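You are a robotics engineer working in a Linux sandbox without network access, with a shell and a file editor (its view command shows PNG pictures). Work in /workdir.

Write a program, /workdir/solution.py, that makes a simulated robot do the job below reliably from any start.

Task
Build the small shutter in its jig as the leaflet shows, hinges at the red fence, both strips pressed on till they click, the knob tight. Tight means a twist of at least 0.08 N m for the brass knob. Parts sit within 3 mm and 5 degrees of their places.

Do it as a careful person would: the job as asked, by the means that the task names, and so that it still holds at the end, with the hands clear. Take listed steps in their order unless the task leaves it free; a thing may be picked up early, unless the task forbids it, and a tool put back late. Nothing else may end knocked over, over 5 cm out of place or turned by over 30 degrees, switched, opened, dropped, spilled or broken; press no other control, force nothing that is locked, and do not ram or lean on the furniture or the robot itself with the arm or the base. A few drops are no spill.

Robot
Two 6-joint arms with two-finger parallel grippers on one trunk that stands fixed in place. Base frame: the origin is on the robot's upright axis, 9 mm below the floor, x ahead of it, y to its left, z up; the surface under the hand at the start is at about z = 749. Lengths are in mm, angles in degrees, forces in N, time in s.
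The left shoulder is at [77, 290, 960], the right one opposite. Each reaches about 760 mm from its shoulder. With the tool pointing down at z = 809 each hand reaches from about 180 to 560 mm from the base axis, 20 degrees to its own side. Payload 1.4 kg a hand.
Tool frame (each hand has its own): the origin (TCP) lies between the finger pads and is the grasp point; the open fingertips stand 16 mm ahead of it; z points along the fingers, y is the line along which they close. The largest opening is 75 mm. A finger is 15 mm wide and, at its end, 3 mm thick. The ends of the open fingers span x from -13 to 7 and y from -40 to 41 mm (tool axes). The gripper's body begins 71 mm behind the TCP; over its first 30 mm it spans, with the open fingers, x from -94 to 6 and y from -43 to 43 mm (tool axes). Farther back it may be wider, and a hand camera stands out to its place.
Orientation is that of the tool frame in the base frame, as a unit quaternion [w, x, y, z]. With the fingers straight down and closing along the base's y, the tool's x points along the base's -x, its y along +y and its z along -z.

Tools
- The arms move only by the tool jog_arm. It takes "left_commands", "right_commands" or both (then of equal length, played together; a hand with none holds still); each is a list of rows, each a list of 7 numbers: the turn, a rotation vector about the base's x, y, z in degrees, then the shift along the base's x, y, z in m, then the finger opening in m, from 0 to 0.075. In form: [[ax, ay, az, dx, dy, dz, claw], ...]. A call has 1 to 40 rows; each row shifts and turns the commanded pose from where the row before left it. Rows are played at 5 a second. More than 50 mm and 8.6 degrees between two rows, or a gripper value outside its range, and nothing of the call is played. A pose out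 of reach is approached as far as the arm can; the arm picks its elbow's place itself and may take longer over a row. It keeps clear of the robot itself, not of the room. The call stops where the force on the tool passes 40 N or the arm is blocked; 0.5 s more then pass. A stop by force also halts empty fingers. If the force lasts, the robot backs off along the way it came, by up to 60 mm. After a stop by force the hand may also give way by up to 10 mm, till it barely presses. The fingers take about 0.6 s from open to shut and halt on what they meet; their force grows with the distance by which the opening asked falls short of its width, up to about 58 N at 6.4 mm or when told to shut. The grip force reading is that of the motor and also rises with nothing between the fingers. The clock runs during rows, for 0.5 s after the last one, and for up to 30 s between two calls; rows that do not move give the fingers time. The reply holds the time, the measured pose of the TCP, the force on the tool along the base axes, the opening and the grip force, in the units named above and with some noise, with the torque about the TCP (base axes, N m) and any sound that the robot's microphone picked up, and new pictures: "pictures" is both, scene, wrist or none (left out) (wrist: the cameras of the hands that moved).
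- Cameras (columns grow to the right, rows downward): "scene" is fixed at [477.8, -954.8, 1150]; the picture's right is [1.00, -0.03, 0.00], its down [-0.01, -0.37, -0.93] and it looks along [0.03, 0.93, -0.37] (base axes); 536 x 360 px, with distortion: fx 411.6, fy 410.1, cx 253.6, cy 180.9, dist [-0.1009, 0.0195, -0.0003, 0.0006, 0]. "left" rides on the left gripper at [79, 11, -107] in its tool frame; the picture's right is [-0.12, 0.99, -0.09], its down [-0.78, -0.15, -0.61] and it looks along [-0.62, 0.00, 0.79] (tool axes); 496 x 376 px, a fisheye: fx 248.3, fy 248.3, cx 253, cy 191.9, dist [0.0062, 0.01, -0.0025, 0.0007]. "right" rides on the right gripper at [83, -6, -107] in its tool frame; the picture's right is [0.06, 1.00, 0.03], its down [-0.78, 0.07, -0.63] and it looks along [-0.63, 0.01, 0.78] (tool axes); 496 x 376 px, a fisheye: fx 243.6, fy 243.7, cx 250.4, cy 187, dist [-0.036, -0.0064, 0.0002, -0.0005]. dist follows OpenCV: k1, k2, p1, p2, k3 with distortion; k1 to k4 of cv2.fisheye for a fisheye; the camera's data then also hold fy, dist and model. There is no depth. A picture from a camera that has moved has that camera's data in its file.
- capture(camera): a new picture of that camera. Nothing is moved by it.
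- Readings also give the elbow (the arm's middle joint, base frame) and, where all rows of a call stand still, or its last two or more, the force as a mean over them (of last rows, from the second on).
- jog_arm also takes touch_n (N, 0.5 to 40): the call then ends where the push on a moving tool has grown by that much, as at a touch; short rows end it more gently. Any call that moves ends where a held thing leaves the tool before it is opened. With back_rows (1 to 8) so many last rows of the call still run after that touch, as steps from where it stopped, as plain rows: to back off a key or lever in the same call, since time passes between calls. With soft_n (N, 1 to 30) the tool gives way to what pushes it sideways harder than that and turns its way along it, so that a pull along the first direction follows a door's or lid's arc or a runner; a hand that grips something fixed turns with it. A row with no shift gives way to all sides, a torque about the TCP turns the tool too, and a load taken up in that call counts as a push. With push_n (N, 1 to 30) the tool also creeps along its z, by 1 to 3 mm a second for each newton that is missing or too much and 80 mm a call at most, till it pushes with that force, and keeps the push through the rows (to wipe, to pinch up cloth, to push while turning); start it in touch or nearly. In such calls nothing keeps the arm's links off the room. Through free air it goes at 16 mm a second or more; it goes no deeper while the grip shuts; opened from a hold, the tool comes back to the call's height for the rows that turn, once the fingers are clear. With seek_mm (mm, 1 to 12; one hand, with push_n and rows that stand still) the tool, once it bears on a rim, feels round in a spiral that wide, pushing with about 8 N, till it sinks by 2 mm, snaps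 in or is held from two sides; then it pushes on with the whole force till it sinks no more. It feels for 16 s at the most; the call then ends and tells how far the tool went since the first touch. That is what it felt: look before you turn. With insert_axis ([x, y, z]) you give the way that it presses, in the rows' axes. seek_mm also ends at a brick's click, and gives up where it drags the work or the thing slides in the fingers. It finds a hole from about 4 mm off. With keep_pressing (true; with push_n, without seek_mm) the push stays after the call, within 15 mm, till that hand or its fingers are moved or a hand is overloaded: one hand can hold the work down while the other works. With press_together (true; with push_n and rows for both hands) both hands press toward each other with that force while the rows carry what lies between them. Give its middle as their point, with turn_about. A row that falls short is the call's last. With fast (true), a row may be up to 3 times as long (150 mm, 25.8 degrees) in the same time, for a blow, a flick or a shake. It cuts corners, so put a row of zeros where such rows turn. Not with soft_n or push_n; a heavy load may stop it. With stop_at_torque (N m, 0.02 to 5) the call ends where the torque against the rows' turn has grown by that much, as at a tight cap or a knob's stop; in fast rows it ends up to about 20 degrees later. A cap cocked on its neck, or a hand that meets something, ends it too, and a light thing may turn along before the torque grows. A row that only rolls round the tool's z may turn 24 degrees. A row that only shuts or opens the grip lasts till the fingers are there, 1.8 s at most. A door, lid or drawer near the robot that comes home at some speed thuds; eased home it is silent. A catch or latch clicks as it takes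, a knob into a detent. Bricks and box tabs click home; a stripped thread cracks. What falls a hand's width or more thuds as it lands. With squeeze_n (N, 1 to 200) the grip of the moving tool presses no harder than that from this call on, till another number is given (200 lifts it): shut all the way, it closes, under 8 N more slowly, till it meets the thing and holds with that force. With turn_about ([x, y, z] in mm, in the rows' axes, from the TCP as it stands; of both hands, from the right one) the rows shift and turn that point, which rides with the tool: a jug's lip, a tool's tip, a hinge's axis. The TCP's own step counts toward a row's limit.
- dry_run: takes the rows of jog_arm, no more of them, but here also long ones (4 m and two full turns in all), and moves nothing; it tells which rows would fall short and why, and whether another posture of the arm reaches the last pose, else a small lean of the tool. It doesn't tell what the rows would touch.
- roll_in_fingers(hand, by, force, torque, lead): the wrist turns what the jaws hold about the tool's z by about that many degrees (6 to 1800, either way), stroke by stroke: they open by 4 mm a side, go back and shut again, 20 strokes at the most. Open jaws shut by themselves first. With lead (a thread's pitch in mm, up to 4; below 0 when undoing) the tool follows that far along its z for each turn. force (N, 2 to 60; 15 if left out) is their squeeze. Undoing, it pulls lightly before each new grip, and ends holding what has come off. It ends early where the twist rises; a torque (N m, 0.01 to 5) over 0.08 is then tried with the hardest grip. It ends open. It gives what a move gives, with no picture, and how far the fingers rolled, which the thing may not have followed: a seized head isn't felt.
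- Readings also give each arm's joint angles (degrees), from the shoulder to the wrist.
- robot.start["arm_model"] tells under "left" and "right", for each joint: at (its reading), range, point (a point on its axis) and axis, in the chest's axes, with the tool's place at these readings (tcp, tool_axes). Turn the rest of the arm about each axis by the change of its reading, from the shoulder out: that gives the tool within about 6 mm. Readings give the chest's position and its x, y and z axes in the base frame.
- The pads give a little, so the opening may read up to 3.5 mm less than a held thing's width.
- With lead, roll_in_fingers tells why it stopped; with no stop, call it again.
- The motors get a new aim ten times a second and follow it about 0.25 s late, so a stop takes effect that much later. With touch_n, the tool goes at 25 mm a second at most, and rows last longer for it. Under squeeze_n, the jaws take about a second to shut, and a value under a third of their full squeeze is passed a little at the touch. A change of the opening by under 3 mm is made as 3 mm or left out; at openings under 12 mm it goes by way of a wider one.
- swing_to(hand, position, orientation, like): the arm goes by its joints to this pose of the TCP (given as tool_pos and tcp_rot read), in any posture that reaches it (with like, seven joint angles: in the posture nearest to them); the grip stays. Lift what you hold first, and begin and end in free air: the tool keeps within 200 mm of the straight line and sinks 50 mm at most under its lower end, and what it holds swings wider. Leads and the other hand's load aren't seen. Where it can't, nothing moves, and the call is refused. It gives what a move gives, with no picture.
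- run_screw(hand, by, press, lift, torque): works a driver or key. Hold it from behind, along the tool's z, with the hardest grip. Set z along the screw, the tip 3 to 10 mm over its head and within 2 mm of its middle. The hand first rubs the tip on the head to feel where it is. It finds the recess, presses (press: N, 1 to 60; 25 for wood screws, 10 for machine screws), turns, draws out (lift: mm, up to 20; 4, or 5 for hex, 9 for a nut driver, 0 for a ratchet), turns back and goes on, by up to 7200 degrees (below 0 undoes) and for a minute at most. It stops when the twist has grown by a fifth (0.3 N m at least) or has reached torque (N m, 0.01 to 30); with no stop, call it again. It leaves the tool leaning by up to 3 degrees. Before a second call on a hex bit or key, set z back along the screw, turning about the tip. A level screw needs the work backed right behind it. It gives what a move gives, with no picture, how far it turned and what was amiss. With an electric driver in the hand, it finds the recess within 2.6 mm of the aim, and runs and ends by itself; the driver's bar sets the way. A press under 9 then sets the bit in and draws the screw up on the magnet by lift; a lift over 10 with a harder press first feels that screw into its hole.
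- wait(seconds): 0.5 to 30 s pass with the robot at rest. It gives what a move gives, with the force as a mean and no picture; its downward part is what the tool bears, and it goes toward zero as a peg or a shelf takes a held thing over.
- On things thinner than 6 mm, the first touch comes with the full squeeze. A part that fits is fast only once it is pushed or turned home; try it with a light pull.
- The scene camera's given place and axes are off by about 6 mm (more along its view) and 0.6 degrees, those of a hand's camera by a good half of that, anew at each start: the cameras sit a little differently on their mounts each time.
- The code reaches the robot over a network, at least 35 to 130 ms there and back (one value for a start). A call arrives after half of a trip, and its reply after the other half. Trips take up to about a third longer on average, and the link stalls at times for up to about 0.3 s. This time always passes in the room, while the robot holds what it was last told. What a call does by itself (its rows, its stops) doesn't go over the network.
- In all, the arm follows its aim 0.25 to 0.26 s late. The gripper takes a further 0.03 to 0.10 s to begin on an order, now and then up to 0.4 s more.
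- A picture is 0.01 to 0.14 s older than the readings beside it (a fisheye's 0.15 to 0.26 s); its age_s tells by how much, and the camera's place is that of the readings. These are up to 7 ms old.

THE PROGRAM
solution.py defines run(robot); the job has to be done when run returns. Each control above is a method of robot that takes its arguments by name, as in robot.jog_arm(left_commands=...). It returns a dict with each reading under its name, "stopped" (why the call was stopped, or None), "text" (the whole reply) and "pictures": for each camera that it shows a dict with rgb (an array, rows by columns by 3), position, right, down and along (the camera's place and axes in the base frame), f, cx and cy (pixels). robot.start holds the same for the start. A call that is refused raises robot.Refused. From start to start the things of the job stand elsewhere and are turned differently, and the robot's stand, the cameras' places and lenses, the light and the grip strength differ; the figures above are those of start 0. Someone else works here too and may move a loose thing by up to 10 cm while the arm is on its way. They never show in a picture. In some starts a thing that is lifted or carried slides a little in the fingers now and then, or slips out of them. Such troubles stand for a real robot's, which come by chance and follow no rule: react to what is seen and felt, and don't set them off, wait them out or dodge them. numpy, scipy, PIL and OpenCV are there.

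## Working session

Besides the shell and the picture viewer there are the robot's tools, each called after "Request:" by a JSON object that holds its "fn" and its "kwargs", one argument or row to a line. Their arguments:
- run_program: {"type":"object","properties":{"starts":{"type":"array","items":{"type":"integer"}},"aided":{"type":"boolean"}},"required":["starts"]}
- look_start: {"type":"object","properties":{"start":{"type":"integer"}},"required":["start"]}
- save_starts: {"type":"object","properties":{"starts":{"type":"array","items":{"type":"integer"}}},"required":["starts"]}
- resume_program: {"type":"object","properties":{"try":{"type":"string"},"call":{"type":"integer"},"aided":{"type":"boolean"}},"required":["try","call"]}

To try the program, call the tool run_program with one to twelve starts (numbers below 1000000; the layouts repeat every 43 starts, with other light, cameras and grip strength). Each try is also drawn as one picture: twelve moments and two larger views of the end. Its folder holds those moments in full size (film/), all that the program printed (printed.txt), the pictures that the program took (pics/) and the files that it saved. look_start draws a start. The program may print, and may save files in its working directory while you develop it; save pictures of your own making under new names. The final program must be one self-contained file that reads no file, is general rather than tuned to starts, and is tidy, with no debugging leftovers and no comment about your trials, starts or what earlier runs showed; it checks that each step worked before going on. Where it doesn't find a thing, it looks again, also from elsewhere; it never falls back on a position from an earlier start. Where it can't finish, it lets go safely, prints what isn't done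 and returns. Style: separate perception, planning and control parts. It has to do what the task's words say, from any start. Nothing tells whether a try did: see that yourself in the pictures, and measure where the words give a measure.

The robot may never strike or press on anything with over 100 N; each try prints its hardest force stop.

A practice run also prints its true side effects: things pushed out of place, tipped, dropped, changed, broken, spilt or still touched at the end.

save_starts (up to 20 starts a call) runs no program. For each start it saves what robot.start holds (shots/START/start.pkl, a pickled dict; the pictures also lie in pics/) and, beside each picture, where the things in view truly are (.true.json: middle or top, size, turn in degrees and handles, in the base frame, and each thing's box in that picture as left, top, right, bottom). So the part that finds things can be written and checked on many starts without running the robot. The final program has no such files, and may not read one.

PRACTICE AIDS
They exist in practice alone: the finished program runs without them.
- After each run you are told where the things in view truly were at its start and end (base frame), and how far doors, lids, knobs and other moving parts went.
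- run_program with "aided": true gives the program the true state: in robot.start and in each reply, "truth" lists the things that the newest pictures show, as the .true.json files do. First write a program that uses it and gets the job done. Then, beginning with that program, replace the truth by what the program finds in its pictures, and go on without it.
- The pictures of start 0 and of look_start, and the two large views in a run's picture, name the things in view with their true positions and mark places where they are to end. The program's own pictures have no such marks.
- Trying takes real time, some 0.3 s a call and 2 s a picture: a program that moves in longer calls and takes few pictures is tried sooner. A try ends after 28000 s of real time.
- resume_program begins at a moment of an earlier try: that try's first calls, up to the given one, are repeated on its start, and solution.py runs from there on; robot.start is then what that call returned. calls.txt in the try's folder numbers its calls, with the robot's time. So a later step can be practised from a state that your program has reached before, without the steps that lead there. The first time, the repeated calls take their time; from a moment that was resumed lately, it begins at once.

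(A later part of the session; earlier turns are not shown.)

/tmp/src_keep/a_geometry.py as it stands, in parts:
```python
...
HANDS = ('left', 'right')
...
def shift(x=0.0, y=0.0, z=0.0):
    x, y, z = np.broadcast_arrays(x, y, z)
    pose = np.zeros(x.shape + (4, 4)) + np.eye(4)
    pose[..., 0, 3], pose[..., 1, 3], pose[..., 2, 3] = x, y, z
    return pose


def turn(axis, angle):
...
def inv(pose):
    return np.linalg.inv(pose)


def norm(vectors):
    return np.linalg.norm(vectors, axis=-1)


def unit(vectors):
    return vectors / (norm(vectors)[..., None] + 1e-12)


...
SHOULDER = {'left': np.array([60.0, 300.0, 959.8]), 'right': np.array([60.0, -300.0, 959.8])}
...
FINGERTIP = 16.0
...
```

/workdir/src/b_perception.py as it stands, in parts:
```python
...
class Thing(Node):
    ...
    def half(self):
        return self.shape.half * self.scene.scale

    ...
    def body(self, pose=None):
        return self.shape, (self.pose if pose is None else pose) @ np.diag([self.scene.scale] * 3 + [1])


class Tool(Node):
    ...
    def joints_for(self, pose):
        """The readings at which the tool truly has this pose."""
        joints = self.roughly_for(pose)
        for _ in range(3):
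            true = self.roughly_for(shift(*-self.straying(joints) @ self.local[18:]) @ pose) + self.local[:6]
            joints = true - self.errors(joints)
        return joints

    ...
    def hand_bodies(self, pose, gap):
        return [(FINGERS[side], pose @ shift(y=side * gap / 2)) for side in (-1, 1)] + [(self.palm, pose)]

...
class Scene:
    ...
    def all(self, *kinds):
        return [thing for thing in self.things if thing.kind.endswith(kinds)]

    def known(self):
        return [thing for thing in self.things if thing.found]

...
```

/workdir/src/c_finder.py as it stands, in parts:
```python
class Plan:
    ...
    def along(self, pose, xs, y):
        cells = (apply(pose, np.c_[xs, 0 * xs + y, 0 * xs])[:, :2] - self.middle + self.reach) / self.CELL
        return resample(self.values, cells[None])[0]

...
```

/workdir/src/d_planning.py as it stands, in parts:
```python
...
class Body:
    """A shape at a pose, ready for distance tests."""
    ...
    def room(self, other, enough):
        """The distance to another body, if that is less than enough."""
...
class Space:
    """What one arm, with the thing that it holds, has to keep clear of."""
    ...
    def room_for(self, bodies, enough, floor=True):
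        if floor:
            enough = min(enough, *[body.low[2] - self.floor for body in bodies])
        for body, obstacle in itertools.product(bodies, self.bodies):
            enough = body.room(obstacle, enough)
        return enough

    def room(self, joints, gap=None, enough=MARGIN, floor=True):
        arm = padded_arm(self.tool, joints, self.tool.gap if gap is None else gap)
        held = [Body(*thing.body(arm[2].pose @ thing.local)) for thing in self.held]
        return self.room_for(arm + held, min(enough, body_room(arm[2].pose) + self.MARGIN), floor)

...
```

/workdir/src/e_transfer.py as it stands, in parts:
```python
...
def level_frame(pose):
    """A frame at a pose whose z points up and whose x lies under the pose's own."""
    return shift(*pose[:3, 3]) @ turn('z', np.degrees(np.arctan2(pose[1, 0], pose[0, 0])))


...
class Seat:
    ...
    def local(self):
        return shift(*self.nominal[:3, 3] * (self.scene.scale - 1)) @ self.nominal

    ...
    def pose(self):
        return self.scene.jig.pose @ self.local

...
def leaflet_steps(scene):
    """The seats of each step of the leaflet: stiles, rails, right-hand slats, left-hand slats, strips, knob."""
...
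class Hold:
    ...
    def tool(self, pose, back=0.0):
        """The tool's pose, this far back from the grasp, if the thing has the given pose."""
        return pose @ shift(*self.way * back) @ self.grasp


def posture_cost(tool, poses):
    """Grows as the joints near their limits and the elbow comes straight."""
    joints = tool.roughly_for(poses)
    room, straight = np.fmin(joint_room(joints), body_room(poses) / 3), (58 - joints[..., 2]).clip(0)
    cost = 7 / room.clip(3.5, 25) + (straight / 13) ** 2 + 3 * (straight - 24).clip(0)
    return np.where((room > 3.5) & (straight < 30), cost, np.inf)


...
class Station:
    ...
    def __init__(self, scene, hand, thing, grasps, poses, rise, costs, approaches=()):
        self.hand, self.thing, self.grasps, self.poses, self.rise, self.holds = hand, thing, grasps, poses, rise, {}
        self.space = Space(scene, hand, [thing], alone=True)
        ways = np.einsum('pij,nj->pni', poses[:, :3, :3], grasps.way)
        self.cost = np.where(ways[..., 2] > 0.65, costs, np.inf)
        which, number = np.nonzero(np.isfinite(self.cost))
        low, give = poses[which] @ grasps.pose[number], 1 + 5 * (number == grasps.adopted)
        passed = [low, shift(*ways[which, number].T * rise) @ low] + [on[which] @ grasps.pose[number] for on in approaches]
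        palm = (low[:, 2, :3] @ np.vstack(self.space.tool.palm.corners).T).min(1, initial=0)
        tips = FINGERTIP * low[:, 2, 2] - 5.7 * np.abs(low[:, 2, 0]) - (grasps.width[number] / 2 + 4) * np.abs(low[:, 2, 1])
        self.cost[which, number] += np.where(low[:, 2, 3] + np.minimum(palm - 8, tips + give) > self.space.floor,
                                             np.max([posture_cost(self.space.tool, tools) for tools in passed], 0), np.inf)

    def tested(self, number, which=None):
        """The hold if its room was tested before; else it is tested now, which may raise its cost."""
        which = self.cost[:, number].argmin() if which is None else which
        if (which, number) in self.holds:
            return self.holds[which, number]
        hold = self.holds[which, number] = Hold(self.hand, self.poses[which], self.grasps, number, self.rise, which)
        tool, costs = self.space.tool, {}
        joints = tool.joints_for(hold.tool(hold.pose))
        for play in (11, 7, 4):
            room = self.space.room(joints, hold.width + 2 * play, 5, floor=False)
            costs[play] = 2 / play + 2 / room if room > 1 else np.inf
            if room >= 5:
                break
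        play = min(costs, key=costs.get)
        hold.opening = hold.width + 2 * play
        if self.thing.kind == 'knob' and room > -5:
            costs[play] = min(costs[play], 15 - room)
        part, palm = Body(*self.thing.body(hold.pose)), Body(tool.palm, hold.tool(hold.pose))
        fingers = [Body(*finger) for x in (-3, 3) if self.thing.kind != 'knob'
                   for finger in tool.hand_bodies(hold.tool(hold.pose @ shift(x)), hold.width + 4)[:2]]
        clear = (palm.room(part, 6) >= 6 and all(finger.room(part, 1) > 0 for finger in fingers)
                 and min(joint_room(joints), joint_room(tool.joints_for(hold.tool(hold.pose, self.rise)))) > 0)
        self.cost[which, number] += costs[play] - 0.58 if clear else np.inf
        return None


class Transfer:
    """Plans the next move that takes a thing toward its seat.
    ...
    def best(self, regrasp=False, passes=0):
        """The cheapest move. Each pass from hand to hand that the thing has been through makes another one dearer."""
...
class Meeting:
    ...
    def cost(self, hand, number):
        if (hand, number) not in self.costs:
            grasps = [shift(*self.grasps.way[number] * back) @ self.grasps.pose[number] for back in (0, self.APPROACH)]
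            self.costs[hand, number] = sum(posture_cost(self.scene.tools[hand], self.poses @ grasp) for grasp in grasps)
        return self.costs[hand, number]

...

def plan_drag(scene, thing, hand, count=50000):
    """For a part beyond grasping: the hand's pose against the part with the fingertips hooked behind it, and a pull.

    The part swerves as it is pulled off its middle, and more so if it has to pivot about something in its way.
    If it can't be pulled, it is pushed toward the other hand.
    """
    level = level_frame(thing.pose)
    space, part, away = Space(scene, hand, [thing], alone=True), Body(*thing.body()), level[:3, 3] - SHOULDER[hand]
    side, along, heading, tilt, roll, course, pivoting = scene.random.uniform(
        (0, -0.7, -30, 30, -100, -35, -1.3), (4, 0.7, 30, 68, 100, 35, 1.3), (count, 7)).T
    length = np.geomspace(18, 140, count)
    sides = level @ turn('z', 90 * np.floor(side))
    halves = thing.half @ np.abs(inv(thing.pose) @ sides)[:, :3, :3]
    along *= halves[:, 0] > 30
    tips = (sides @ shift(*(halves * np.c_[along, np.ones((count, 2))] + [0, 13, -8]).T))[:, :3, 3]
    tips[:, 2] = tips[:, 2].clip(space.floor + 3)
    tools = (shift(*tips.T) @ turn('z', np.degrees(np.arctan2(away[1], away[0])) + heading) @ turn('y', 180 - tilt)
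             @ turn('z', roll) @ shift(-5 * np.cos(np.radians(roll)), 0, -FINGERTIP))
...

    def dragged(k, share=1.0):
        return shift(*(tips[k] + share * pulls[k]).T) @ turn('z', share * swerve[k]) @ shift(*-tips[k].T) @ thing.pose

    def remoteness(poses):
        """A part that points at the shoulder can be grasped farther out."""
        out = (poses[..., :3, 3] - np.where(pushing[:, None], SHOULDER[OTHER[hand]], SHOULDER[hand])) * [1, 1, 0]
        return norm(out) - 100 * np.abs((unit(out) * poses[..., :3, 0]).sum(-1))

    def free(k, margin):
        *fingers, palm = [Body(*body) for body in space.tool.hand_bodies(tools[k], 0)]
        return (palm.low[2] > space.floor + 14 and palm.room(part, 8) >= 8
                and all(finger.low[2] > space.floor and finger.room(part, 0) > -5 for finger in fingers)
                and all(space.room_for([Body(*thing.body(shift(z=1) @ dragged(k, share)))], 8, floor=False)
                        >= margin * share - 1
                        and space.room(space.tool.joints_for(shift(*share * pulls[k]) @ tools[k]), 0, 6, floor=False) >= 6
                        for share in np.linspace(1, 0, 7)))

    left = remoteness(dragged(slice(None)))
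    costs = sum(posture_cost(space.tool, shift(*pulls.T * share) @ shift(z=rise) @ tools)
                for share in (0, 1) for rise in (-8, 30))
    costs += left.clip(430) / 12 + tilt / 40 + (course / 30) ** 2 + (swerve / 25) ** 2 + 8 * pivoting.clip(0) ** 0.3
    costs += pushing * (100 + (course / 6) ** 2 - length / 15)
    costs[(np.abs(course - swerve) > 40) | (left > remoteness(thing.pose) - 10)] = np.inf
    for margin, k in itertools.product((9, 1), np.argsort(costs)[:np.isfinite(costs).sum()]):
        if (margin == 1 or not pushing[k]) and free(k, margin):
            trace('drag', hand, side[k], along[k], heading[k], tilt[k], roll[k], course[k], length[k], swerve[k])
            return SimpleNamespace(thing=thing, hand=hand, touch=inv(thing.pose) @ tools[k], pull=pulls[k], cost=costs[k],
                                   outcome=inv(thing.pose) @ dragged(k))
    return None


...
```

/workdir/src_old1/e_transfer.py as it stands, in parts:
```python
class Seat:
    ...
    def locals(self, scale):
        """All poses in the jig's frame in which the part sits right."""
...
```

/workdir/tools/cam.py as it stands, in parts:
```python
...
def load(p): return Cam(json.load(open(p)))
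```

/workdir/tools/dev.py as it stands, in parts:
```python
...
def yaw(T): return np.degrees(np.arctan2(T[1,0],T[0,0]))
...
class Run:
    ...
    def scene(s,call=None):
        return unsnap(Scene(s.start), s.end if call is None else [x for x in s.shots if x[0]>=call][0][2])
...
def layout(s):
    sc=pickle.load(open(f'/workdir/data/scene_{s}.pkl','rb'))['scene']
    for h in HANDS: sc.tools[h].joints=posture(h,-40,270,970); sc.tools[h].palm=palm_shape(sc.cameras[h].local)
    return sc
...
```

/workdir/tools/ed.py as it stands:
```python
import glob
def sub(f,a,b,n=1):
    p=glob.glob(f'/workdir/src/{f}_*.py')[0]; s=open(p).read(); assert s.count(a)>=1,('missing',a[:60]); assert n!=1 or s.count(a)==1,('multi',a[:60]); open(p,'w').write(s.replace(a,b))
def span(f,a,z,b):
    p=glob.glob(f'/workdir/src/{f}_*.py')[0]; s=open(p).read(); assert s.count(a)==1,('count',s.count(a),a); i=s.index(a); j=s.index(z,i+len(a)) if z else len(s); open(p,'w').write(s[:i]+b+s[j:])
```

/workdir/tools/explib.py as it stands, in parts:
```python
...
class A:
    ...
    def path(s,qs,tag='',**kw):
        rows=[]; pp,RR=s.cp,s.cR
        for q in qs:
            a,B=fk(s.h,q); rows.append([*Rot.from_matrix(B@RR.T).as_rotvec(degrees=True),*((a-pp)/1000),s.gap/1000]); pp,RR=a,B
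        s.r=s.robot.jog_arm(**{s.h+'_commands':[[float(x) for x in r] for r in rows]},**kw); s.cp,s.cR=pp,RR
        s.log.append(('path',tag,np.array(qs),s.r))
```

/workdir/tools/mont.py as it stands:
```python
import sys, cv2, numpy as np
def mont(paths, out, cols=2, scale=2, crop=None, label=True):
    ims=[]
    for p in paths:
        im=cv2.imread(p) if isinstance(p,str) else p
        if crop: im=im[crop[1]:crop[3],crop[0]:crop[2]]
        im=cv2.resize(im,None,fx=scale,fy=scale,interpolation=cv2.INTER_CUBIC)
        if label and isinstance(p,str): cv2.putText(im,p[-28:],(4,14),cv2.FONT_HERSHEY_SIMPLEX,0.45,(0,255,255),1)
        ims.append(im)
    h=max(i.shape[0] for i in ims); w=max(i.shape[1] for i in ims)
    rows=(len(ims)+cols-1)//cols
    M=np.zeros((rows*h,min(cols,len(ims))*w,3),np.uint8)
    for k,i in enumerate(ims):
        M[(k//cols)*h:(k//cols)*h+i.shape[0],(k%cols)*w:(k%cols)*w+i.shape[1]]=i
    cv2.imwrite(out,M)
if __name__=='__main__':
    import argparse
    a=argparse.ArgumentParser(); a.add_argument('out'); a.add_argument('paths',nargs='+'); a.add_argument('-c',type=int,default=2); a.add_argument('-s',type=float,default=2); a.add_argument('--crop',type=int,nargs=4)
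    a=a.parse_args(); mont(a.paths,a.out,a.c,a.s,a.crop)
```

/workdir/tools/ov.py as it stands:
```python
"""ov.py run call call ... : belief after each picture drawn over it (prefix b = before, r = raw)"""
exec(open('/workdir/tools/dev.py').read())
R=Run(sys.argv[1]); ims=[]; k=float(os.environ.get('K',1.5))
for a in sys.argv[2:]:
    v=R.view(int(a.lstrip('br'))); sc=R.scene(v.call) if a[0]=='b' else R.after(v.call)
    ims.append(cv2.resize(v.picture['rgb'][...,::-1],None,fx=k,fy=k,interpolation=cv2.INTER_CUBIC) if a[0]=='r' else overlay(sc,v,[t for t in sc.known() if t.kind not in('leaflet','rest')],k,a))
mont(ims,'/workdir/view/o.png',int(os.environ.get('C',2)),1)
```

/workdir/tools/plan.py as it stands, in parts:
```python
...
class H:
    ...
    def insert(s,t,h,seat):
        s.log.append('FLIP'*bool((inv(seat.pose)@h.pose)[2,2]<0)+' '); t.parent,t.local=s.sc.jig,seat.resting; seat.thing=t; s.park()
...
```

```bash
cd /workdir && cat > tools/mv.py <<'EOF'
"""mv.py RUNPREFIX...: things that moved while no hand was shut on anything"""
import sys,glob,pickle,numpy as np
SH=np.array([[60,300],[60,-300]])
for pre in sys.argv[1:]:
  for d in sorted(glob.glob(f'/workdir/runs/{pre}*')):
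    try: L=pickle.load(open(d+'/log.pkl','rb'))
    except Exception: continue
    calls=L['calls']; known={}; out=[]; shut=[]
    for i,c in enumerate(calls):
        r=c[2]
        for h in ('left','right'):
            if h+'_gripper_force' in r and r[h+'_gripper_force']>12 or r.get(h+'_finger_gap',9)<1: shut.append((i,np.array(r[h+'_tool_pos'])))
        for t in r.get('truth',[]):
            n=t['name']; p=np.array(t['centre'])
            if 'slat' in n and 'rack' not in n: continue
            K=known.setdefault(n,[]); m=2 if 'rail' in n else 1
            ds=[np.linalg.norm(p-q) for q,_ in K]
            if len(K)<m and (not ds or min(ds)>15): K.append((p,i)); continue
            k=int(np.argmin(ds)); q,j=K[k]
            if 12<ds[k]<130 and not any(j<=a<=i and np.linalg.norm(x-q)<170 for a,x in shut):
                rr=lambda v: np.linalg.norm(SH-v[:2],axis=1).min()
                out.append('%s@%d %s r%.0f>%.0f'%(n.split()[0][:5]+n.split()[-1][:2],i,(p-q)[:2].astype(int),rr(q),rr(p)))
            K[k]=(p,i)
    print(d[14:],'; '.join(out[:6]))
EOF
timeout 500 python3 tools/mv.py 036 038 041 042
```

```text
036_start0 
036_start1 
036_start11 crossra@166 [-42 -38] r651>601
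036_start12 
036_start14 
036_start17 
036_start2 
036_start27 
036_start3 
036_start4 crossra@142 [30 63] r425>446; crossra@145 [26 63] r425>443; crossra@146 [-26 -63] r443>425; crossra@146 [26 63] r425>443; crossra@147 [-26 -63] r443>425; crossra@147 [26 63] r425>443
036_start5 
036_start8 crossra@143 [51 27] r342>399
038_start28 
038_start29 brasskn@618 [40 29] r470>503
038_start30 
038_start31 
038_start32 
038_start33 brasskn@497 [36 66] r522>558
038_start34 
038_start35 
038_start36 
038_start37 
038_start38 crossra@157 [ -1 -54] r611>609
038_start39 
041_start15 
041_start16 
041_start18 crossra@139 [110  46] r441>506; crossra@143 [109  38] r441>509; crossra@144 [-109  -38] r509>441; crossra@144 [109  38] r441>509; crossra@145 [-109  -38] r509>441; crossra@145 [109  38] r441>509
041_start23 
041_start26 crossra@110 [-41  56] r453>410
041_start34 
041_start35 crossra@240 [-49 -62] r512>499; crossra@241 [49 62] r499>512; crossra@241 [-49 -62] r512>499
041_start39 brasskn@31 [62 15] r608>671
041_start40 studdst@33 [ 59 -22] r538>599
041_start41 
041_start42 studdst@91 [-24 -47] r425>384
041_start43 
042_start1038 
042_start1039 
042_start1041 
042_start1042 
042_start1045 
042_start1051 crossra@140 [59 76] r524>564
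042_start1052 
042_start1053 crossra@176 [95  3] r618>711
042_start1054 
042_start1055 
042_start1072 
042_start1073 
```

```bash
cd /workdir && cat > /tmp/e.py <<'EOF'
import sys; sys.path.insert(0,'tools')
from ed import *
sub('e',"(0, -0.7, -30, 30, -100, -35, -1.3), (4, 0.7, 30, 68, 100, 35, 1.3)","(0, -0.87, -30, 30, -100, -35, -1.3), (4, 0.87, 30, 62, 100, 35, 1.3)")
sub('e',"count=50000","count=100000")
EOF
python3 /tmp/e.py; cat > /tmp/r.py <<'EOF'
exec(open('/workdir/tools/dev.py').read())
trace=lambda *a: print(*[np.round(x,2) if not isinstance(x,str) else x for x in a])
R=Run('042_start1054')
for extra in (0,10,20):
  sc=R.scene(); t=sc.all('rail')[0]; t.local=t.local@shift(extra); seat=leaflet_steps(sc)[1][0]; print('extra',extra)
  for k in range(6):
    m=Transfer(sc,t,seat).best()
    if m: print('move',m.cost); break
    t0=time.time(); p=plan_drag(sc,t,'left'); print('%.1fs'%(time.time()-t0),p and p.cost)
    if p: t.local=t.local@p.outcome; print(norm((t.pose[:3,3]-SHOULDER['left'])[:2]).round(),yaw(t.pose).round())
EOF
timeout 500 python3 /tmp/r.py
```

```text
extra 0
0.5s None
0.5s None
0.5s None
0.5s None
0.5s None
0.5s None
extra 10
0.5s None
0.5s None
0.5s None
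0.5s None
0.5s None
0.5s None
extra 20
0.5s None
0.5s None
0.5s None
0.5s None
0.5s None
0.5s None
```

```bash
cd /workdir && cat > /tmp/r2.py <<'EOF'
exec(open('/workdir/tools/dev.py').read())
import inspect
src=open('/workdir/src/e_transfer.py').read(); a=src.index('def plan_drag'); b=src.index('    for margin, k in',a)
exec(src[a:b]+'    return locals()\n')
R=Run('042_start1054'); sc=R.scene(); t=sc.all('rail')[0]
L=plan_drag(sc,t,'left'); globals().update({k:v for k,v in L.items() if k not in('scene',)})
pc=[posture_cost(space.tool, shift(*pulls.T * share) @ shift(z=rise) @ tools) for share in (0, 1) for rise in (-8, 30)]
print([np.isfinite(p).sum() for p in pc], np.isfinite(sum(pc)).sum(), np.isfinite(costs).sum())
ok=np.isfinite(sum(pc)); print(np.c_[side,along,heading,tilt,roll,course,length,swerve,remoteness(t.pose)-left][ok&(np.abs(along)>0)][:10].round(1))
for k in np.argsort(costs)[:np.isfinite(costs).sum()][:15]:
    *fingers, palm = [Body(*body) for body in space.tool.hand_bodies(tools[k], 0)]
    print(np.array([side[k],along[k],heading[k],tilt[k],roll[k],course[k],length[k],swerve[k],pushing[k]]).round(1), round(palm.low[2]-space.floor), [round(f.low[2]-space.floor,1) for f in fingers],[round(f.room(part,0),1) for f in fingers], free(k,1))
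EOF
timeout 500 python3 /tmp/r2.py
```

```text
[np.int64(12601), np.int64(13068), np.int64(3955), np.int64(4530)] 3016 25
[[  0.1  -0.8  -4.4  58.6 -16.   -0.3  18.3  10.   -5.1]
 [  2.1   0.9 -28.8  59.2  59.1  -6.   18.5  -7.8  -6.2]
 [  0.6  -0.8  14.3  57.7 -55.6  -8.6  18.5  14.6  -5. ]
 [  0.9  -0.9   2.4  60.3  77.6 -12.5  18.6   7.7  -0. ]
 [  2.5   0.6  13.4  56.9 -83.6   2.4  18.6  -7.3 -16.6]
 [  2.8   0.8 -21.7  57.2  85.4 -30.   18.6  -5.4 -12.2]
 [  0.7  -0.9  -6.8  58.8 -41.  -32.   18.6   7.6   5.9]
 [  0.   -0.9  10.3  53.7 -52.7  18.4  18.7   6.2  -9.2]
 [  0.7  -0.8 -25.3  53.3  87.5  12.   18.7  15.1   2.9]
 [  2.8   0.8  -4.8  61.6  68.5  33.1  18.8  -7.7   6.1]]
[  0.2  -0.9 -14.9  60.2  56.3  -0.   81.1  32.    1. ] 7 [np.float64(2.9), np.float64(5.1)] [0, 0] False
[  0.5  -0.7 -11.8  61.4  94.7   2.8  62.   24.    1. ] -5 [np.float64(3.6), np.float64(6.3)] [np.float32(-3.3), np.float32(-1.9)] False
[  0.7  -0.6 -16.1  59.7  80.8  -4.7  38.6  15.6   1. ] 4 [np.float64(3.4), np.float64(5.9)] [np.float32(-2.2), 0] False
[  0.2  -0.8 -13.8  55.9  61.8  -9.8  23.5   9.8   1. ] 12 [np.float64(3.0), np.float64(5.2)] [np.float32(-0.7), 0] False
[  0.3  -0.9 -16.8  61.4  35.4  -3.2  26.7  13.8   1. ] -7 [np.float64(3.7), np.float64(5.3)] [0, 0] False
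[  0.8  -0.8 -18.5  57.1  67.9  -3.1  42.7  26.9   1. ] 9 [np.float64(3.0), np.float64(5.3)] [np.float32(-1.0), 0] False
[  0.4  -0.8 -11.5  50.7  90.5 -13.8  42.1  17.8   1. ] 17 [np.float64(4.3), np.float64(6.6)] [np.float32(-2.7), np.float32(-0.5)] False
[  0.5  -0.7 -29.6  61.2  61.8  -6.   69.   30.4   1. ] 4 [np.float64(2.8), np.float64(5.1)] [0, 0] False
[  0.7  -0.7 -21.8  60.6  91.2 -15.1  35.8  15.3   1. ] 1 [np.float64(3.9), np.float64(6.5)] [np.float32(-2.8), np.float32(-0.4)] False
[  0.7  -0.8 -16.9  61.8  87.1 -18.8  28.2  12.    1. ] 1 [np.float64(3.7), np.float64(6.4)] [np.float32(-1.7), np.float32(-0.8)] False
[  0.7  -0.8 -16.8  61.2  34.    7.4  46.8  17.8   1. ] -7 [np.float64(3.8), np.float64(5.3)] [0, 0] False
[  0.7  -0.7 -15.8  53.   84.8  -4.1  29.   16.2   1. ] 13 [np.float64(3.8), np.float64(6.2)] [np.float32(-1.5), 0] False
[  0.9  -0.9 -21.4  56.   49.   -3.9  25.4  17.7   1. ] 16 [np.float64(3.3), np.float64(5.2)] [0, 0] False
[  1.   -0.7 -19.2  59.5  64.1   5.4  29.   19.2   1. ] 6 [np.float64(2.9), np.float64(5.2)] [np.float32(-0.3), 0] False
[  0.5  -0.7 -23.4  60.2  69.1 -21.4  38.2  16.4   1. ] 4 [np.float64(2.9), np.float64(5.3)] [np.float32(-0.2), 0] False
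```

```bash
cd /workdir && cat tools/fall.py | head -40; cat > /tmp/r3.py <<'EOF'
exec(open('/workdir/tools/dev.py').read())
for s in range(43):
    if not os.path.exists(f'data/scene_{s}.pkl'): continue
    sc=layout(s); o=[]
    for t in sc.all('stile','rail','strip','knob'):
        v=min([(t.pose[:3,3]-SHOULDER[h])[:2] for h in HANDS],key=norm); a=np.degrees(np.arccos(abs(unit(v)@t.pose[:2,0]).clip(0,1)))
        if norm(v)>590: o.append('%s %.0f/%.0f'%(t.kind[:3],norm(v),a))
    if o: print(s,', '.join(o),end=' | ')
EOF
python3 /tmp/r3.py
```

```text
"""fall.py layouts: planning for parts that lie the wrong way up"""
import sys; A=sys.argv[1:]; sys.argv=sys.argv[:1]
exec(open('/workdir/tools/plan.py').read().split("if __name__")[0])
for s in A:
    sc=layout(int(s)); r=np.random.default_rng(int(s))
    for t in sc.all('stile','rail','strip'):
        a=r.choice([90,270]) if 'stile' in t.kind else 180
        t.local=t.local@turn('x',a)
    t0=time.time(); print(s,simulate(sc),round(time.time()-t0),flush=True)
1 kno 633/19 | 2 hin 633/9, stu 650/13, two 676/37, thr 640/22, kno 674/46 | 4 cro 687/56 | 7 cro 693/13 | 8 cro 631/16 | 10 cro 625/72 | 11 thr 593/15, kno 695/87, cro 648/27 | 12 two 634/36, thr 607/33, kno 663/6 | 13 two 668/2, thr 663/4, kno 664/88, cro 601/59 | 14 kno 662/25 | 15 cro 701/78, cro 595/77 | 17 cro 734/54 | 18 cro 608/7 | 20 cro 595/63 | 21 hin 636/9, cro 616/56, kno 644/13 | 22 kno 629/28, cro 714/3 | 23 cro 613/79 | 24 cro 603/69 | 25 cro 640/68 | 27 cro 672/78, kno 630/23 | 28 cro 735/35, kno 659/57 | 29 cro 692/77, kno 622/8 | 30 cro 632/55 | 32 kno 658/14 | 33 cro 672/20 | 35 cro 640/70, kno 635/32, cro 650/70 | 36 kno 597/8, cro 640/4 | 38 cro 617/26 | 39 cro 683/49, kno 594/5 | 40 cro 616/83, kno 676/54 | 41 kno 596/11, cro 615/20 | 
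```

```bash
cd /workdir && cat > /tmp/e.py <<'EOF'
import sys; sys.path.insert(0,'tools')
from ed import *
sub('e',"(left > remoteness(thing.pose) - 10)","(left > remoteness(thing.pose) - 4)")
sub('e',"palm.low[2] > space.floor + 14","palm.low[2] > space.floor + 12")
sub('e',"(4, 0.87, 30, 62, 100, 35, 1.3)","(4, 0.87, 30, 59, 100, 35, 1.3)")
EOF
python3 /tmp/e.py; timeout 500 python3 /tmp/r.py
```

```text
extra 0
0.5s None
0.5s None
0.5s None
0.5s None
0.5s None
drag left 0.45 -0.85 -17.04 51.22 73.09 5.28 18.9 7.2
0.5s 191.1101630964838
801.0 15.0
extra 10
0.5s None
0.5s None
0.5s None
0.5s None
0.4s None
drag left 0.35 -0.82 12.73 52.02 -82.65 -31.32 19.04 7.89
0.5s 83.63385420616763
800.0 16.0
extra 20
0.5s None
0.4s None
0.5s None
0.5s None
0.4s None
0.5s None
```

```bash
cd /workdir && grep -n "class Tool" -A75 src/b_perception.py
```

```text
132:class Tool(Node):
133-    """Where a hand truly is: each joint has a fixed offset, sags under weight and has some play.
134-
135-    As the elbow comes straight, the whole arm also strays by some millimetres.
136-    """
137-    PLAY = np.array([0.12, 0.06, 0.06, 0.09, 0.08, 0.08, 4.5, 4.5, 3.0])
138-
139-    def __init__(self, scene, hand, joints, palm):
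140-        self.hand, self.joints, self.palm, self.gap, self.cache = hand, joints, palm, OPEN, (None, None, None)
141-        shoulder = Node(scene, None, shift(*SHOULDER[hand]) @ turn('y', -1), [1.2, 1.2, 1.5, 0.2, 0.35, 0.1])
142-        super().__init__(scene, shoulder, np.r_[np.zeros(6), 0, 0.06, 0.045, 0.3, 0.55, 1.1, 0 * self.PLAY],
143-                         [0.45, 0.3, 0.3, 2.4, 1.9, 2.2, 0, 0.02, 0.02, 0.12, 0.15, 0.4, *self.PLAY])
144-
145-    def errors(self, joints):
146-        return self.local[:6] + self.local[6:12] * weight_torques(joint_frames(self.hand, joints)) + self.local[12:18]
147-
148-    @staticmethod
149-    def straying(joints):
150-        return turn('z', joints[0])[:3, :3] * np.interp(joints[2], (22, 28, 40, 56), (1.4, 1, 0.45, 0))
151-
152-    def frames_at(self, joints):
153-        mount = shift(*self.straying(joints) @ self.local[18:]) @ self.parent.pose @ shift(*-SHOULDER[self.hand])
154-        return [mount @ frame for frame in joint_frames(self.hand, joints + self.errors(joints))]
155-
156-    def roughly_for(self, poses):
157-        return backward(self.hand, shift(*SHOULDER[self.hand]) @ inv(self.parent.pose) @ poses) - self.local[:6]
158-
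159-    def joints_for(self, pose):
160-        """The readings at which the tool truly has this pose."""
161-        joints = self.roughly_for(pose)
162-        for _ in range(3):
163-            true = self.roughly_for(shift(*-self.straying(joints) @ self.local[18:]) @ pose) + self.local[:6]
164-            joints = true - self.errors(joints)
165-        return joints
166-
167-    @property
168-    def frames(self):
169-        if self.cache[0] is not self.joints or self.cache[1] is not self.local:
170-            self.cache = self.joints, self.local, self.frames_at(self.joints)
171-        return self.cache[2]
172-
173-    @property
174-    def pose(self):
175-        return self.frames[6]
176-
177-    def hand_bodies(self, pose, gap):
178-        return [(FINGERS[side], pose @ shift(y=side * gap / 2)) for side in (-1, 1)] + [(self.palm, pose)]
179-
180-    def arm_bodies(self, frames, gap):
181-        """The shapes and poses of the hand and of the links behind it."""
182-        return self.hand_bodies(frames[6], gap) + [(WRIST_MOTORS, frames[4]), (FOREARM_TUBE, frames[3])]
183-
184-    def bodies(self):
185-        return self.arm_bodies(self.frames, self.gap)
186-
187-    def own_twists(self):
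188-        twists = joint_twists(self.frames)
189-        return np.c_[twists, twists * weight_torques(self.frames), twists, np.eye(6, 3) @ self.straying(self.joints)]
190-
191-    def nudge(self, change):
192-        self.local = self.local + change
193-
194-    def offset(self, local):
195-        return np.r_[(local - self.local)[:12], 0 * self.PLAY]
196-
197-    def follow(self, joints, gap):
198-        """Takes new readings; what was known about the play fades as the joints move."""
199-        moved = np.abs(joints - self.joints)
200-        keep = np.exp(-np.r_[moved / 15, [moved[2] / 40] * 3] - norm(moved) / 100)
201-        play = np.arange(self.block.start + 12, self.block.stop)
202-        self.joints, self.gap, self.local = joints, gap, self.local * np.r_[np.ones(12), keep]
203-        doubt = self.scene.doubt
204-        doubt[play] *= keep[:, None]
205-        doubt[:, play] *= keep
206-        doubt[play, play] += (1 - keep ** 2) * self.PLAY ** 2
207-
```

```bash
cd /workdir && cat > /tmp/e.py <<'EOF'
import sys; sys.path.insert(0,'tools')
from ed import *
sub('b','''    def arm_bodies(self, frames, gap):''','''    def palm_height(self, poses):
        """The height of the lowest point of the gripper's body and camera at each of the poses."""
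        return poses[:, 2, 3] + (poses[:, 2, :3] @ np.vstack(self.palm.corners).T).min(1)

    def arm_bodies(self, frames, gap):''')
span('e',"        palm = (low[:, 2, :3] @","    def tested(self",'''        tips = (low[:, 2, 3] + FINGERTIP * low[:, 2, 2] - 5.7 * np.abs(low[:, 2, 0])
                - (grasps.width[number] / 2 + 4) * np.abs(low[:, 2, 1]))
        above = np.minimum(np.minimum(self.space.tool.palm_height(low), low[:, 2, 3]) - 8, tips + give) > self.space.floor
        self.cost[which, number] += np.where(above, np.max([posture_cost(self.space.tool, at) for at in passed], 0), np.inf)

''')
span('e',"def plan_drag(","    def dragged(k",'''def hooks(scene, thing, tool, count):
    """Random tool poses in reach that have the fingertips just beside a part, and frames whose y points out of that side."""
    level, floor = level_frame(thing.pose), scene.table.pose[2, 3]
    away = level[:3, 3] - SHOULDER[tool.hand]
    side, along, heading, tilt, roll = scene.random.uniform((0, -0.87, -30, 30, -105), (4, 0.87, 30, 60, 105), (count, 5)).T
    sides = level @ turn('z', 90 * np.floor(side))
    halves = thing.half @ np.abs(inv(thing.pose) @ sides)[:, :3, :3]
    along *= halves[:, 0] > 30
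    tips = (sides @ shift(*(halves * np.c_[along, np.ones((count, 2))] + [0, 13, -8]).T))[:, :3, 3]
    tips[:, 2] = tips[:, 2].clip(floor + 3)
    tools = (shift(*tips.T) @ turn('z', np.degrees(np.arctan2(away[1], away[0])) + heading) @ turn('y', 180 - tilt)
             @ turn('z', roll) @ shift(-5 * np.cos(np.radians(roll)), 0, -FINGERTIP))
    fit = np.flatnonzero((posture_cost(tool, shift(z=-5) @ tools) < np.inf) & (tool.palm_height(tools) > floor + 12))
    fit = np.resize(fit, count * bool(len(fit)))
    return tools[fit], sides[fit]


def plan_drag(scene, thing, hand):
    """For a part beyond grasping: the hand's pose against the part with the fingertips hooked behind it, and a pull.

    The part swerves as it is pulled off its middle, and more so if it has to pivot about something in its way.
    If it can't be pulled, it is pushed toward the other hand.
    """
    space, part = Space(scene, hand, [thing], alone=True), Body(*thing.body())
    tools, sides = hooks(scene, thing, space.tool, 60000)
    course, pivoting = scene.random.uniform((-35, -1.3), (35, 1.3), (len(tools), 2)).T
    length, tips = np.geomspace(18, 140, len(tools)), (tools @ shift(z=FINGERTIP))[:, :3, 3]
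    pulls, levers = -length[:, None] * (sides @ turn('z', course))[:, :3, 1], tips - thing.pose[:3, 3]
    swerve = np.degrees(np.cross(levers, pulls)[:, 2] / (thing.half[0] ** 2 / 2 + norm(levers) ** 2))
    swerve *= 1 + pivoting.clip(0)
    pushing = (tools[:, :3, 2] * sides[:, :3, 1]).sum(1) < -0.15

''')
sub('e',"""        return (palm.low[2] > space.floor + 12 and palm.room(part, 8) >= 8
""","""        return (palm.room(part, 8) >= 8
""")
sub('e',"for rise in (-8, 30))","for rise in (-5, 30))")
sub('e',"""    costs += left.clip(430) / 12 + tilt / 40 + (course""","""    costs += 30 / (space.tool.palm_height(tools) - space.floor) + (norm(levers) / thing.half[0]).clip(0, 1) ** 4 * 4
    costs += left.clip(430) / 12 + (course""")
sub('e',"trace('drag', hand, side[k], along[k], heading[k], tilt[k], roll[k], course[k], length[k], swerve[k])","trace('drag', hand, norm(levers[k]), space.tool.joints_for(tools[k]), course[k], length[k], swerve[k])")
EOF
python3 /tmp/e.py; timeout 500 python3 /tmp/r.py
```

```text
extra 0
drag left 81.91 [ 11.58  82.75  41.67   1.11 -10.71 -61.56] -31.34 18.05 7.52
0.4s 68.21173085467586
790.0 16.0
0.7s None
0.8s None
0.7s None
0.7s None
0.7s None
extra 10
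drag left 84.46 [ 8.96 86.38 33.89  8.75  6.08 86.08] -25.57 18.56 7.73
0.4s 76.15805210515984
801.0 16.0
0.4s None
0.4s None
0.5s None
0.5s None
0.5s None
extra 20
0.3s None
0.4s None
0.4s None
0.4s None
0.4s None
0.4s None
```

```bash
cd /workdir && cat > /tmp/r2.py <<'EOF'
exec(open('/workdir/tools/dev.py').read())
R=Run('042_start1054'); sc=R.scene(); t=sc.all('rail')[0]
p=plan_drag(sc,t,'left'); t.local=t.local@p.outcome
src=open('/workdir/src/e_transfer.py').read(); a=src.index('def plan_drag'); b=src.index('    for margin, k in',a)
exec(src[a:b]+'    return locals()\n')
L=plan_drag(sc,t,'left'); globals().update({k:v for k,v in L.items() if k not in('scene',)})
pc=[posture_cost(space.tool, shift(*pulls.T * share) @ shift(z=rise) @ tools) for share in (0, 1) for rise in (-5, 30)]
print([np.isfinite(p).sum() for p in pc], np.isfinite(sum(pc)).sum(), np.isfinite(costs).sum(), len(np.unique(tips[:,0])), (np.isfinite(costs)&~pushing).sum())
for k in np.argsort(costs)[:np.isfinite(costs).sum()][:8]:
    *fingers, palm = [Body(*body) for body in space.tool.hand_bodies(tools[k], 0)]
    print(np.array([sides[k,1,1],norm(levers[k]),course[k],length[k],swerve[k],pushing[k]]).round(1), round(palm.low[2]-space.floor), [round(f.low[2]-space.floor,1) for f in fingers],[round(f.room(part,0),1) for f in fingers], free(k,1),space.room_for([Body(*thing.body(shift(z=1) @ dragged(k, 1)))], 8, floor=False))
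print(inv(sc.all('leaflet')[0].pose)@t.pose, sc.all('leaflet')[0].half, space.room_for([part],30,floor=False))
EOF
timeout 500 python3 /tmp/r2.py; rm -f view/o.png; C=2 K=1.4 python3 tools/ov.py 042_start1054 185 189
```

```text
[np.int64(60000), np.int64(60000), np.int64(4749), np.int64(6005)] 4749 65 2268 5
[ -1.   86.4  15.8  41.7 -17.4   0. ] 15 [np.float64(4.1), np.float64(6.4)] [0, 0] False 8
[ -1.   85.4  23.4  34.8 -14.5   0. ] 13 [np.float64(6.2), np.float64(3.8)] [np.float32(-1.7), np.float32(-3.2)] False 8
[-1.  84.4 28.8 21.6 -9.   0. ] 13 [np.float64(3.2), np.float64(5.5)] [0, 0] False 8
[ -1.   84.4  12.   34.3 -14.3   0. ] 13 [np.float64(3.2), np.float64(5.5)] [0, 0] False 8
[-1.  84.4 24.5 18.5 -7.7  0. ] 13 [np.float64(3.2), np.float64(5.5)] [0, 0] False 8
[ 1.  85.2 -5.9 33.1 13.5  1. ] 17 [np.float64(4.1), np.float64(6.4)] [0, 0] False -19.180052
[ 1.  85.2 -3.8 26.2 10.6  1. ] 17 [np.float64(4.1), np.float64(6.4)] [0, 0] False -19.179338
[  1.   85.6 -15.8  46.7  19.5   1. ] 13 [np.float64(3.4), np.float64(5.7)] [np.float32(-0.8), 0] False -19.183548
[[  -0.39   -0.92    0.   -275.  ]
 [   0.92   -0.39   -0.    105.1 ]
 [   0.      0.      1.      7.38]
 [   0.      0.      0.      1.  ]] [220.09   0.     0.  ] 0.5296478
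```

View /workdir/view/o.png

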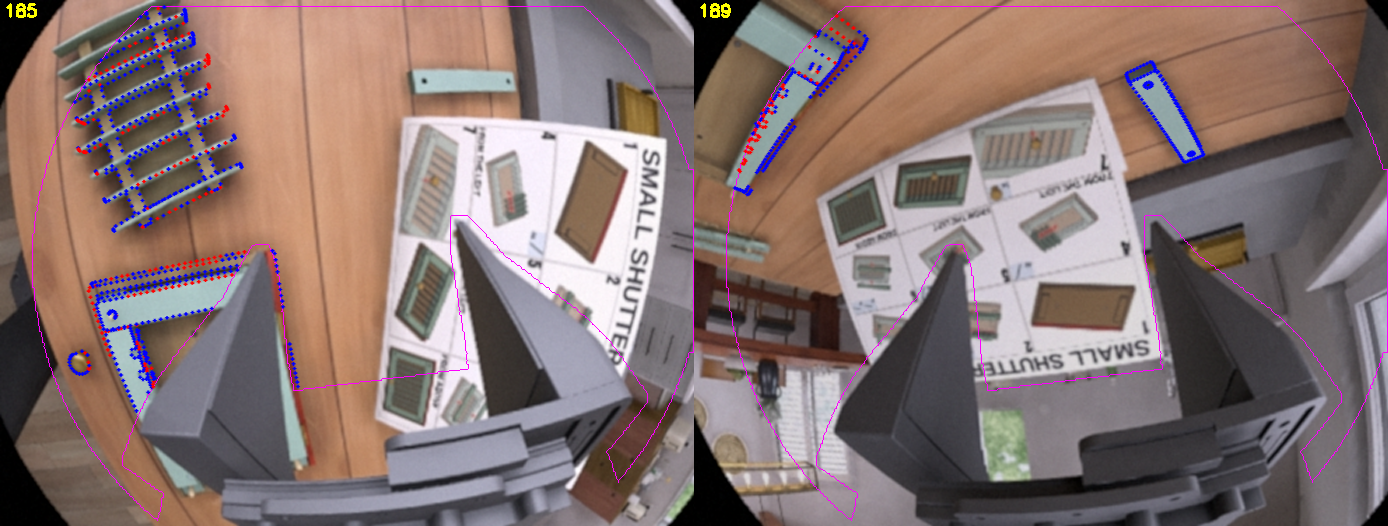

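```bash
cd /workdir && (STEPS=2 timeout 550 python3 tools/plan.py 4 10 15 17 23 25 > /tmp/a.txt &  STEPS=2 timeout 550 python3 tools/plan.py 27 28 29 35 40 > /tmp/b.txt; wait); cat /tmp/a.txt /tmp/b.txt; awk -F'|' '$1>=203 && $1<=251' runs/042_start1053/trace.txt | cut -c1-170 | grep -v settle | head -50; sed -n 128,236p src/c_finder.py
```

```text
4 hi1 st4 cr1 DRAGl93 cr9_cr1  8s
10 kn6_st6_st1 hi7_hi1 cr3 DRAGl97 cr7_cr1  20s
15 hi3 st6_st1 cr10 DRAGl71 cr12_cr1  11s
17 hi5 st6[OUT j[13. 20. 22.] r[8, 16, 16]]_st1 cr1 DRAGl70 cr10_cr1  11s
23 hi2 st4 cr4 DRAGl135 cr6_cr1  8s
25 kn7_hi6 st10_st4 cr1 DRAGl135 cr6_cr1  20s
27 kn8_st1 hi3 cr4 DRAGl24 DRAGl20 cr13_cr1  30s
28 kn10_hi9_hi6 st7_st2 cr1 DRAGl57 cr11_cr1  14s
29 kn8_st11_st4 hi9_hi3 cr8 DRAGl81 cr11  12s
35 kn9_st6_st1 hi12_hi4 DRAGl72 cr4 DRAGl18 cr15_cr1  86s
40 kn10_st7_st1 hi17_hi10 cr3 DRAGl71 cr7_cr1  16s
211|508 through cross rail 16.91 20.00
211|508 guess 2 cross rail [560. -16.  31.] 3/54
211|508 guess 80 cross rail [709. 413.   7.] 98/100 cross rail [710. 412.   7.] 104/110 cross rail [708. 411.   9.] 92/93 cross rail [704. 413.  17.] 58/97
211|508 guess 40 cross rail [709. 412.   7.] 183/193 cross rail [709. 412.   7.] 177/187 cross rail [710. 412.   6.] 169/181 cross rail [706. 412.  10.] 110/167
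211|508 guess 6 cross rail [709. 411.   7.] 392/412 cross rail [710. 411.   7.] 357/367 cross rail [710. 411.   6.] 322/326 cross rail [707. 411.   8.] 227/324
211|508 !search cross rail 4 True [709. 411. 750.] [-0. -0.  1.]
217|527 guess 2
217|527 guess 74 cross rail [707. 409.  17.] 59/96 cross rail [742. 278.  20.] 28/45 cross rail [742. 277.  31.] 24/44 cross rail [707. 409.  13.] 56/114
217|527 guess 40 cross rail [708. 410.  14.] 122/189 cross rail [746. 280.  21.] 89/155 cross rail [706. 410.   9.] 114/219 cross rail [747. 322.  23.] 71/146
217|527 guess 6 cross rail [708. 411.  12.] 289/431 cross rail [747. 281.  22.] 184/350 cross rail [708. 411.   6.] 222/473 cross rail [745. 323.  21.] 102/263
217|527 !search cross rail 7 False [709. 411. 750.] [-0. -0.  1.]
223|545 guess 2
223|545 guess 80 cross rail [710. 412.   8.] 74/78 cross rail [709. 408.  10.] 90/107 cross rail [709. 409.   7.] 90/107 cross rail [751. 283.  30.] 53/65
223|545 guess 40 cross rail [709. 410.   7.] 200/221 cross rail [709. 409.   8.] 182/202 cross rail [711. 411.   5.] 158/168 cross rail [583. 194.  44.] 120/173
223|545 guess 6 cross rail [709. 411.   7.] 482/520 cross rail [709. 410.   7.] 448/468 cross rail [710. 411.   6.] 397/401 cross rail [709. 411.  12.] 300/439
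223|545 !search cross rail 10 True [709. 411. 751.] [0. 0. 1.]
229|564 guess 2
229|564 guess 68 cross rail [707. 409.  16.] 57/96 cross rail [749. 323.  23.] 51/85 cross rail [744. 325.  23.] 28/47 cross rail [709. 408.  15.] 58/114
229|564 guess 40 cross rail [708. 410.  14.] 121/193 cross rail [707. 410.  13.] 119/221 cross rail [745. 324.  20.] 57/107 cross rail [741. 322.  15.] 60/121
229|564 guess 6 cross rail [708. 411.  12.] 299/469 cross rail [708. 412.   9.] 237/495 cross rail [742. 279.  31.] 109/287
229|564 !search cross rail 13 False [709. 411. 751.] [0. 0. 1.]
245|600 through cross rail 211.58 211.00
245|600 guess 2
245|600 guess 74 cross rail [710. 412.   8.] 75/79 cross rail [709. 408.  10.] 90/108 cross rail [709. 409.   7.] 89/108 cross rail [ 553. -344.   30.] 79/127
245|600 guess 40 cross rail [709. 410.   7.] 200/222 cross rail [709. 409.   8.] 184/204 cross rail [711. 412.   5.] 160/168 cross rail [ 553. -343.   30.] 121/178
245|600 through cross rail 183.09 207.00
245|600 through cross rail 175.37 199.00
245|600 through cross rail 111.42 125.00
245|600 guess 6 cross rail [709. 410.   7.] 500/515 cross rail [709. 410.   7.] 517/551 cross rail [710. 411.   7.] 449/453
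245|600 !search cross rail 21 True [709. 410. 750.] [ 0.    0.01 -1.  ]
251|626 through cross rail 216.03 213.00
251|626 guess 2
251|626 guess 74 cross rail [711. 413.   7.] 76/80 cross rail [709. 408.  11.] 87/103 cross rail [709. 410.   7.] 89/108 cross rail [708. 409.  16.] 59/96
251|626 guess 40 cross rail [709. 410.   7.] 201/222 cross rail [711. 411.   6.] 164/166 cross rail [710. 410.   8.] 186/206 cross rail [709. 411.  12.] 124/188
251|626 guess 6 cross rail [710. 410.   7.] 500/514 cross rail [709. 410.   7.] 520/551 cross rail [710. 410.   7.] 455/464 cross rail [708. 411.  11.] 299/462
251|626 !search cross rail 24 True [710. 410. 750.] [-0.    0.01  1.  ]
251|626 moves [np.float64(7.9)]
251|626 move cross rail 7.92 False left left False True
FIRST_SPREAD = {'jig': [8, 4, 0, 0.02, 0.02, 1.5], 'rack': [6, 5, 0, 0.02, 0.02, 1.5], 'slat': [3, 0.5, 0.3, 3, 0.1, 0.5],
                'knob': [3, 3, 0.1, 0.1, 0.1, 0], 'rest': np.zeros(6), 'leaflet': np.zeros(6)}


class Finder:
    """Finds things whose place isn't known: guesses from plans of the bench, each tested on the pictures."""

    def __init__(self, scene):
        self.scene, self.lead = scene, None

    def best_views(self, views, thing, count):
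        """The views that together show most of a thing."""
        points, worth = apply(thing.body()[1], thing.shape.samples[::4, :3]), []
        for view in views:
            camera = self.scene.enter(view)
            local = apply(inv(camera), points)
            clear = resample(view.clear, self.scene.lenses[view.hand].project(local[:, None]), cv2.INTER_NEAREST)[:, 0]
            worth.append(clear * (camera[2, 3] - points[:, 2]) ** 2 / norm(local) ** 3)
        worth, chosen = np.array(worth), []
        for _ in range(min(count, len(views))):
            chosen.append(worth.sum(1).argmax())
            worth *= np.where(worth[chosen[-1]] > 0, 0.5, 1)
            worth[chosen] = -1
        return [views[k] for k in chosen]

    def fit(self, views, thing, parent, local, spread):
        """Believes a guess, corrects it by the views, and tells how well it matches them."""
        self.scene.put(thing, parent, local, spread)
        return sum((self.scene.track(view, [thing])[thing] for view in views), Match())

    def overlaps(self, thing):
        """Whether a part is believed to be sunk in the bench or in another part."""
        core = apply(thing.pose, np.outer(np.linspace(-0.7, 0.7, 9), thing.half * [1, 0, 0]))
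        others = [other.body() for other in self.scene.known() if other is not thing and other.kind not in FITTINGS]
        inside = sum(shape.distance(apply(inv(pose), core)) < 1 for shape, pose in others)
        return np.count_nonzero(inside + (core[:, 2] < self.scene.table.pose[2, 3])) > 3

    def seen_through(self, views, thing):
        """Whether the views show edges that a part would hide if it lay on other parts as believed."""
        scene, before, body, matches = self.scene, self.scene.save(), Body(*thing.body()), []
        under = [other for other in scene.known()
                 if other is not thing and other.kind not in FITTINGS and body.room(Body(*other.body()), 4) < 4]
        if not under:
            return False
        for thing.found in (True, False):
            matches.append(sum((match for view in views for match in scene.track(view, under).values()), Match()))
            scene.restore(before)
        trace('through', thing.kind, matches[1].seen - matches[0].seen, matches[1].total - matches[0].total)
        return matches[1].score > matches[0].score + 8

    def settle_on(self, views, guesses, least=0.6, count=3):
        """Tries guesses (thing, parent, local pose, spread) on the views and keeps the best if it is good enough.

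        Many guesses are first thinned out on fewer views. The place of the best is noted as a lead for a closer look.
        """
        scene, before, results, chosen = self.scene, self.scene.save(), [], {}
        for used, kept in ((1, 40), (2, 6), (count, 0)):
            if len(guesses) > 1.5 * kept:
                results = []
                for guess in guesses:
                    thing, place = guess[0], tuple(np.round(guess[2][:2, 3] / 60))
                    scene.put(*guess)
                    chosen[place] = chosen.get(place) or self.best_views(views, thing, count)
                    match = self.fit(chosen[place][:used], *guess)
                    if not self.overlaps(thing) and (kept or not (match.ends_amiss or self.seen_through(chosen[place], thing))):
                        results.append((match, (thing, guess[1], thing.local, np.multiply(guess[3], 0.7)), kept or scene.save()))
                    scene.restore(before)
                results.sort(key=lambda result: -result[0].score * result[0].share)
                trace('guess', len(guesses), *['%s %s %d/%d' % (r[1][0].kind, r[1][2][:3, 3].round(), r[0].seen, r[0].total) for r in results[:4]])
                guesses = [result[1] for result in results[:kept]]
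        self.lead = results[0][1][2][:3, 3] if results else None
        if results and results[0][0].share >= least and results[0][0].seen >= 12:
            scene.restore(results[0][2])
            return results[0][1][0]
        return None

    def lying(self, thing, spot, height=0.0):
        return spot @ shift(z=thing.half[2] + height * self.scene.scale)

    def jig(self, views, prior):
        """The jig lies to one side of its red fence. Each view gives guesses, and the best are tested on all views."""
        scene, fits, results = self.scene, [], [(0, prior)]
        for view in views:
            fences = Plan(scene, [view], (500, 0), 450, JIG_RIM).spots(bar_pattern(334, 12), 1, 0, sense=-1)
            for (_, spot), angle in itertools.product(fences, (0, 180)):
                match = self.fit([view], scene.jig, scene.table, spot @ turn('z', angle) @ shift(y=-104), FIRST_SPREAD['jig'])
                fits.append((match.score, scene.save()))
                scene.restore(prior)
        for _, belief in sorted(fits, key=lambda fit: -fit[0])[:3]:
            scene.restore(belief)
            match = self.refit(views, prior, 3)
            results += [(match.score, scene.save())] * bool(match.share > 0.6 and match.seen > 500)
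        scene.restore(max(results, key=lambda result: result[0])[1])

    def refit(self, views, prior, orders):
        """Fits the arms' errors and all known things anew. A false match misleads later ones, so orders are compared."""
        scene, results = self.scene, []
        scene.doubt, pull = prior[1].copy(), scene.pull_toward(prior)
        for thing in scene.known():
            scene.put(thing, thing.parent, thing.local, FIRST_SPREAD.get(thing.kind, ROUGHLY_LEVEL))
        things, start = [thing for thing in scene.known() if thing.kind not in FITTINGS[1:]], scene.save()
        for _ in range(orders):
            scene.restore(start)
            overall = Match()
            for view in scene.random.permutation(views):
                before, match = scene.save(), sum(scene.track(view, things).values(), Match())
                overall += match
                if match.share < 0.6:
                    scene.restore(before)
```

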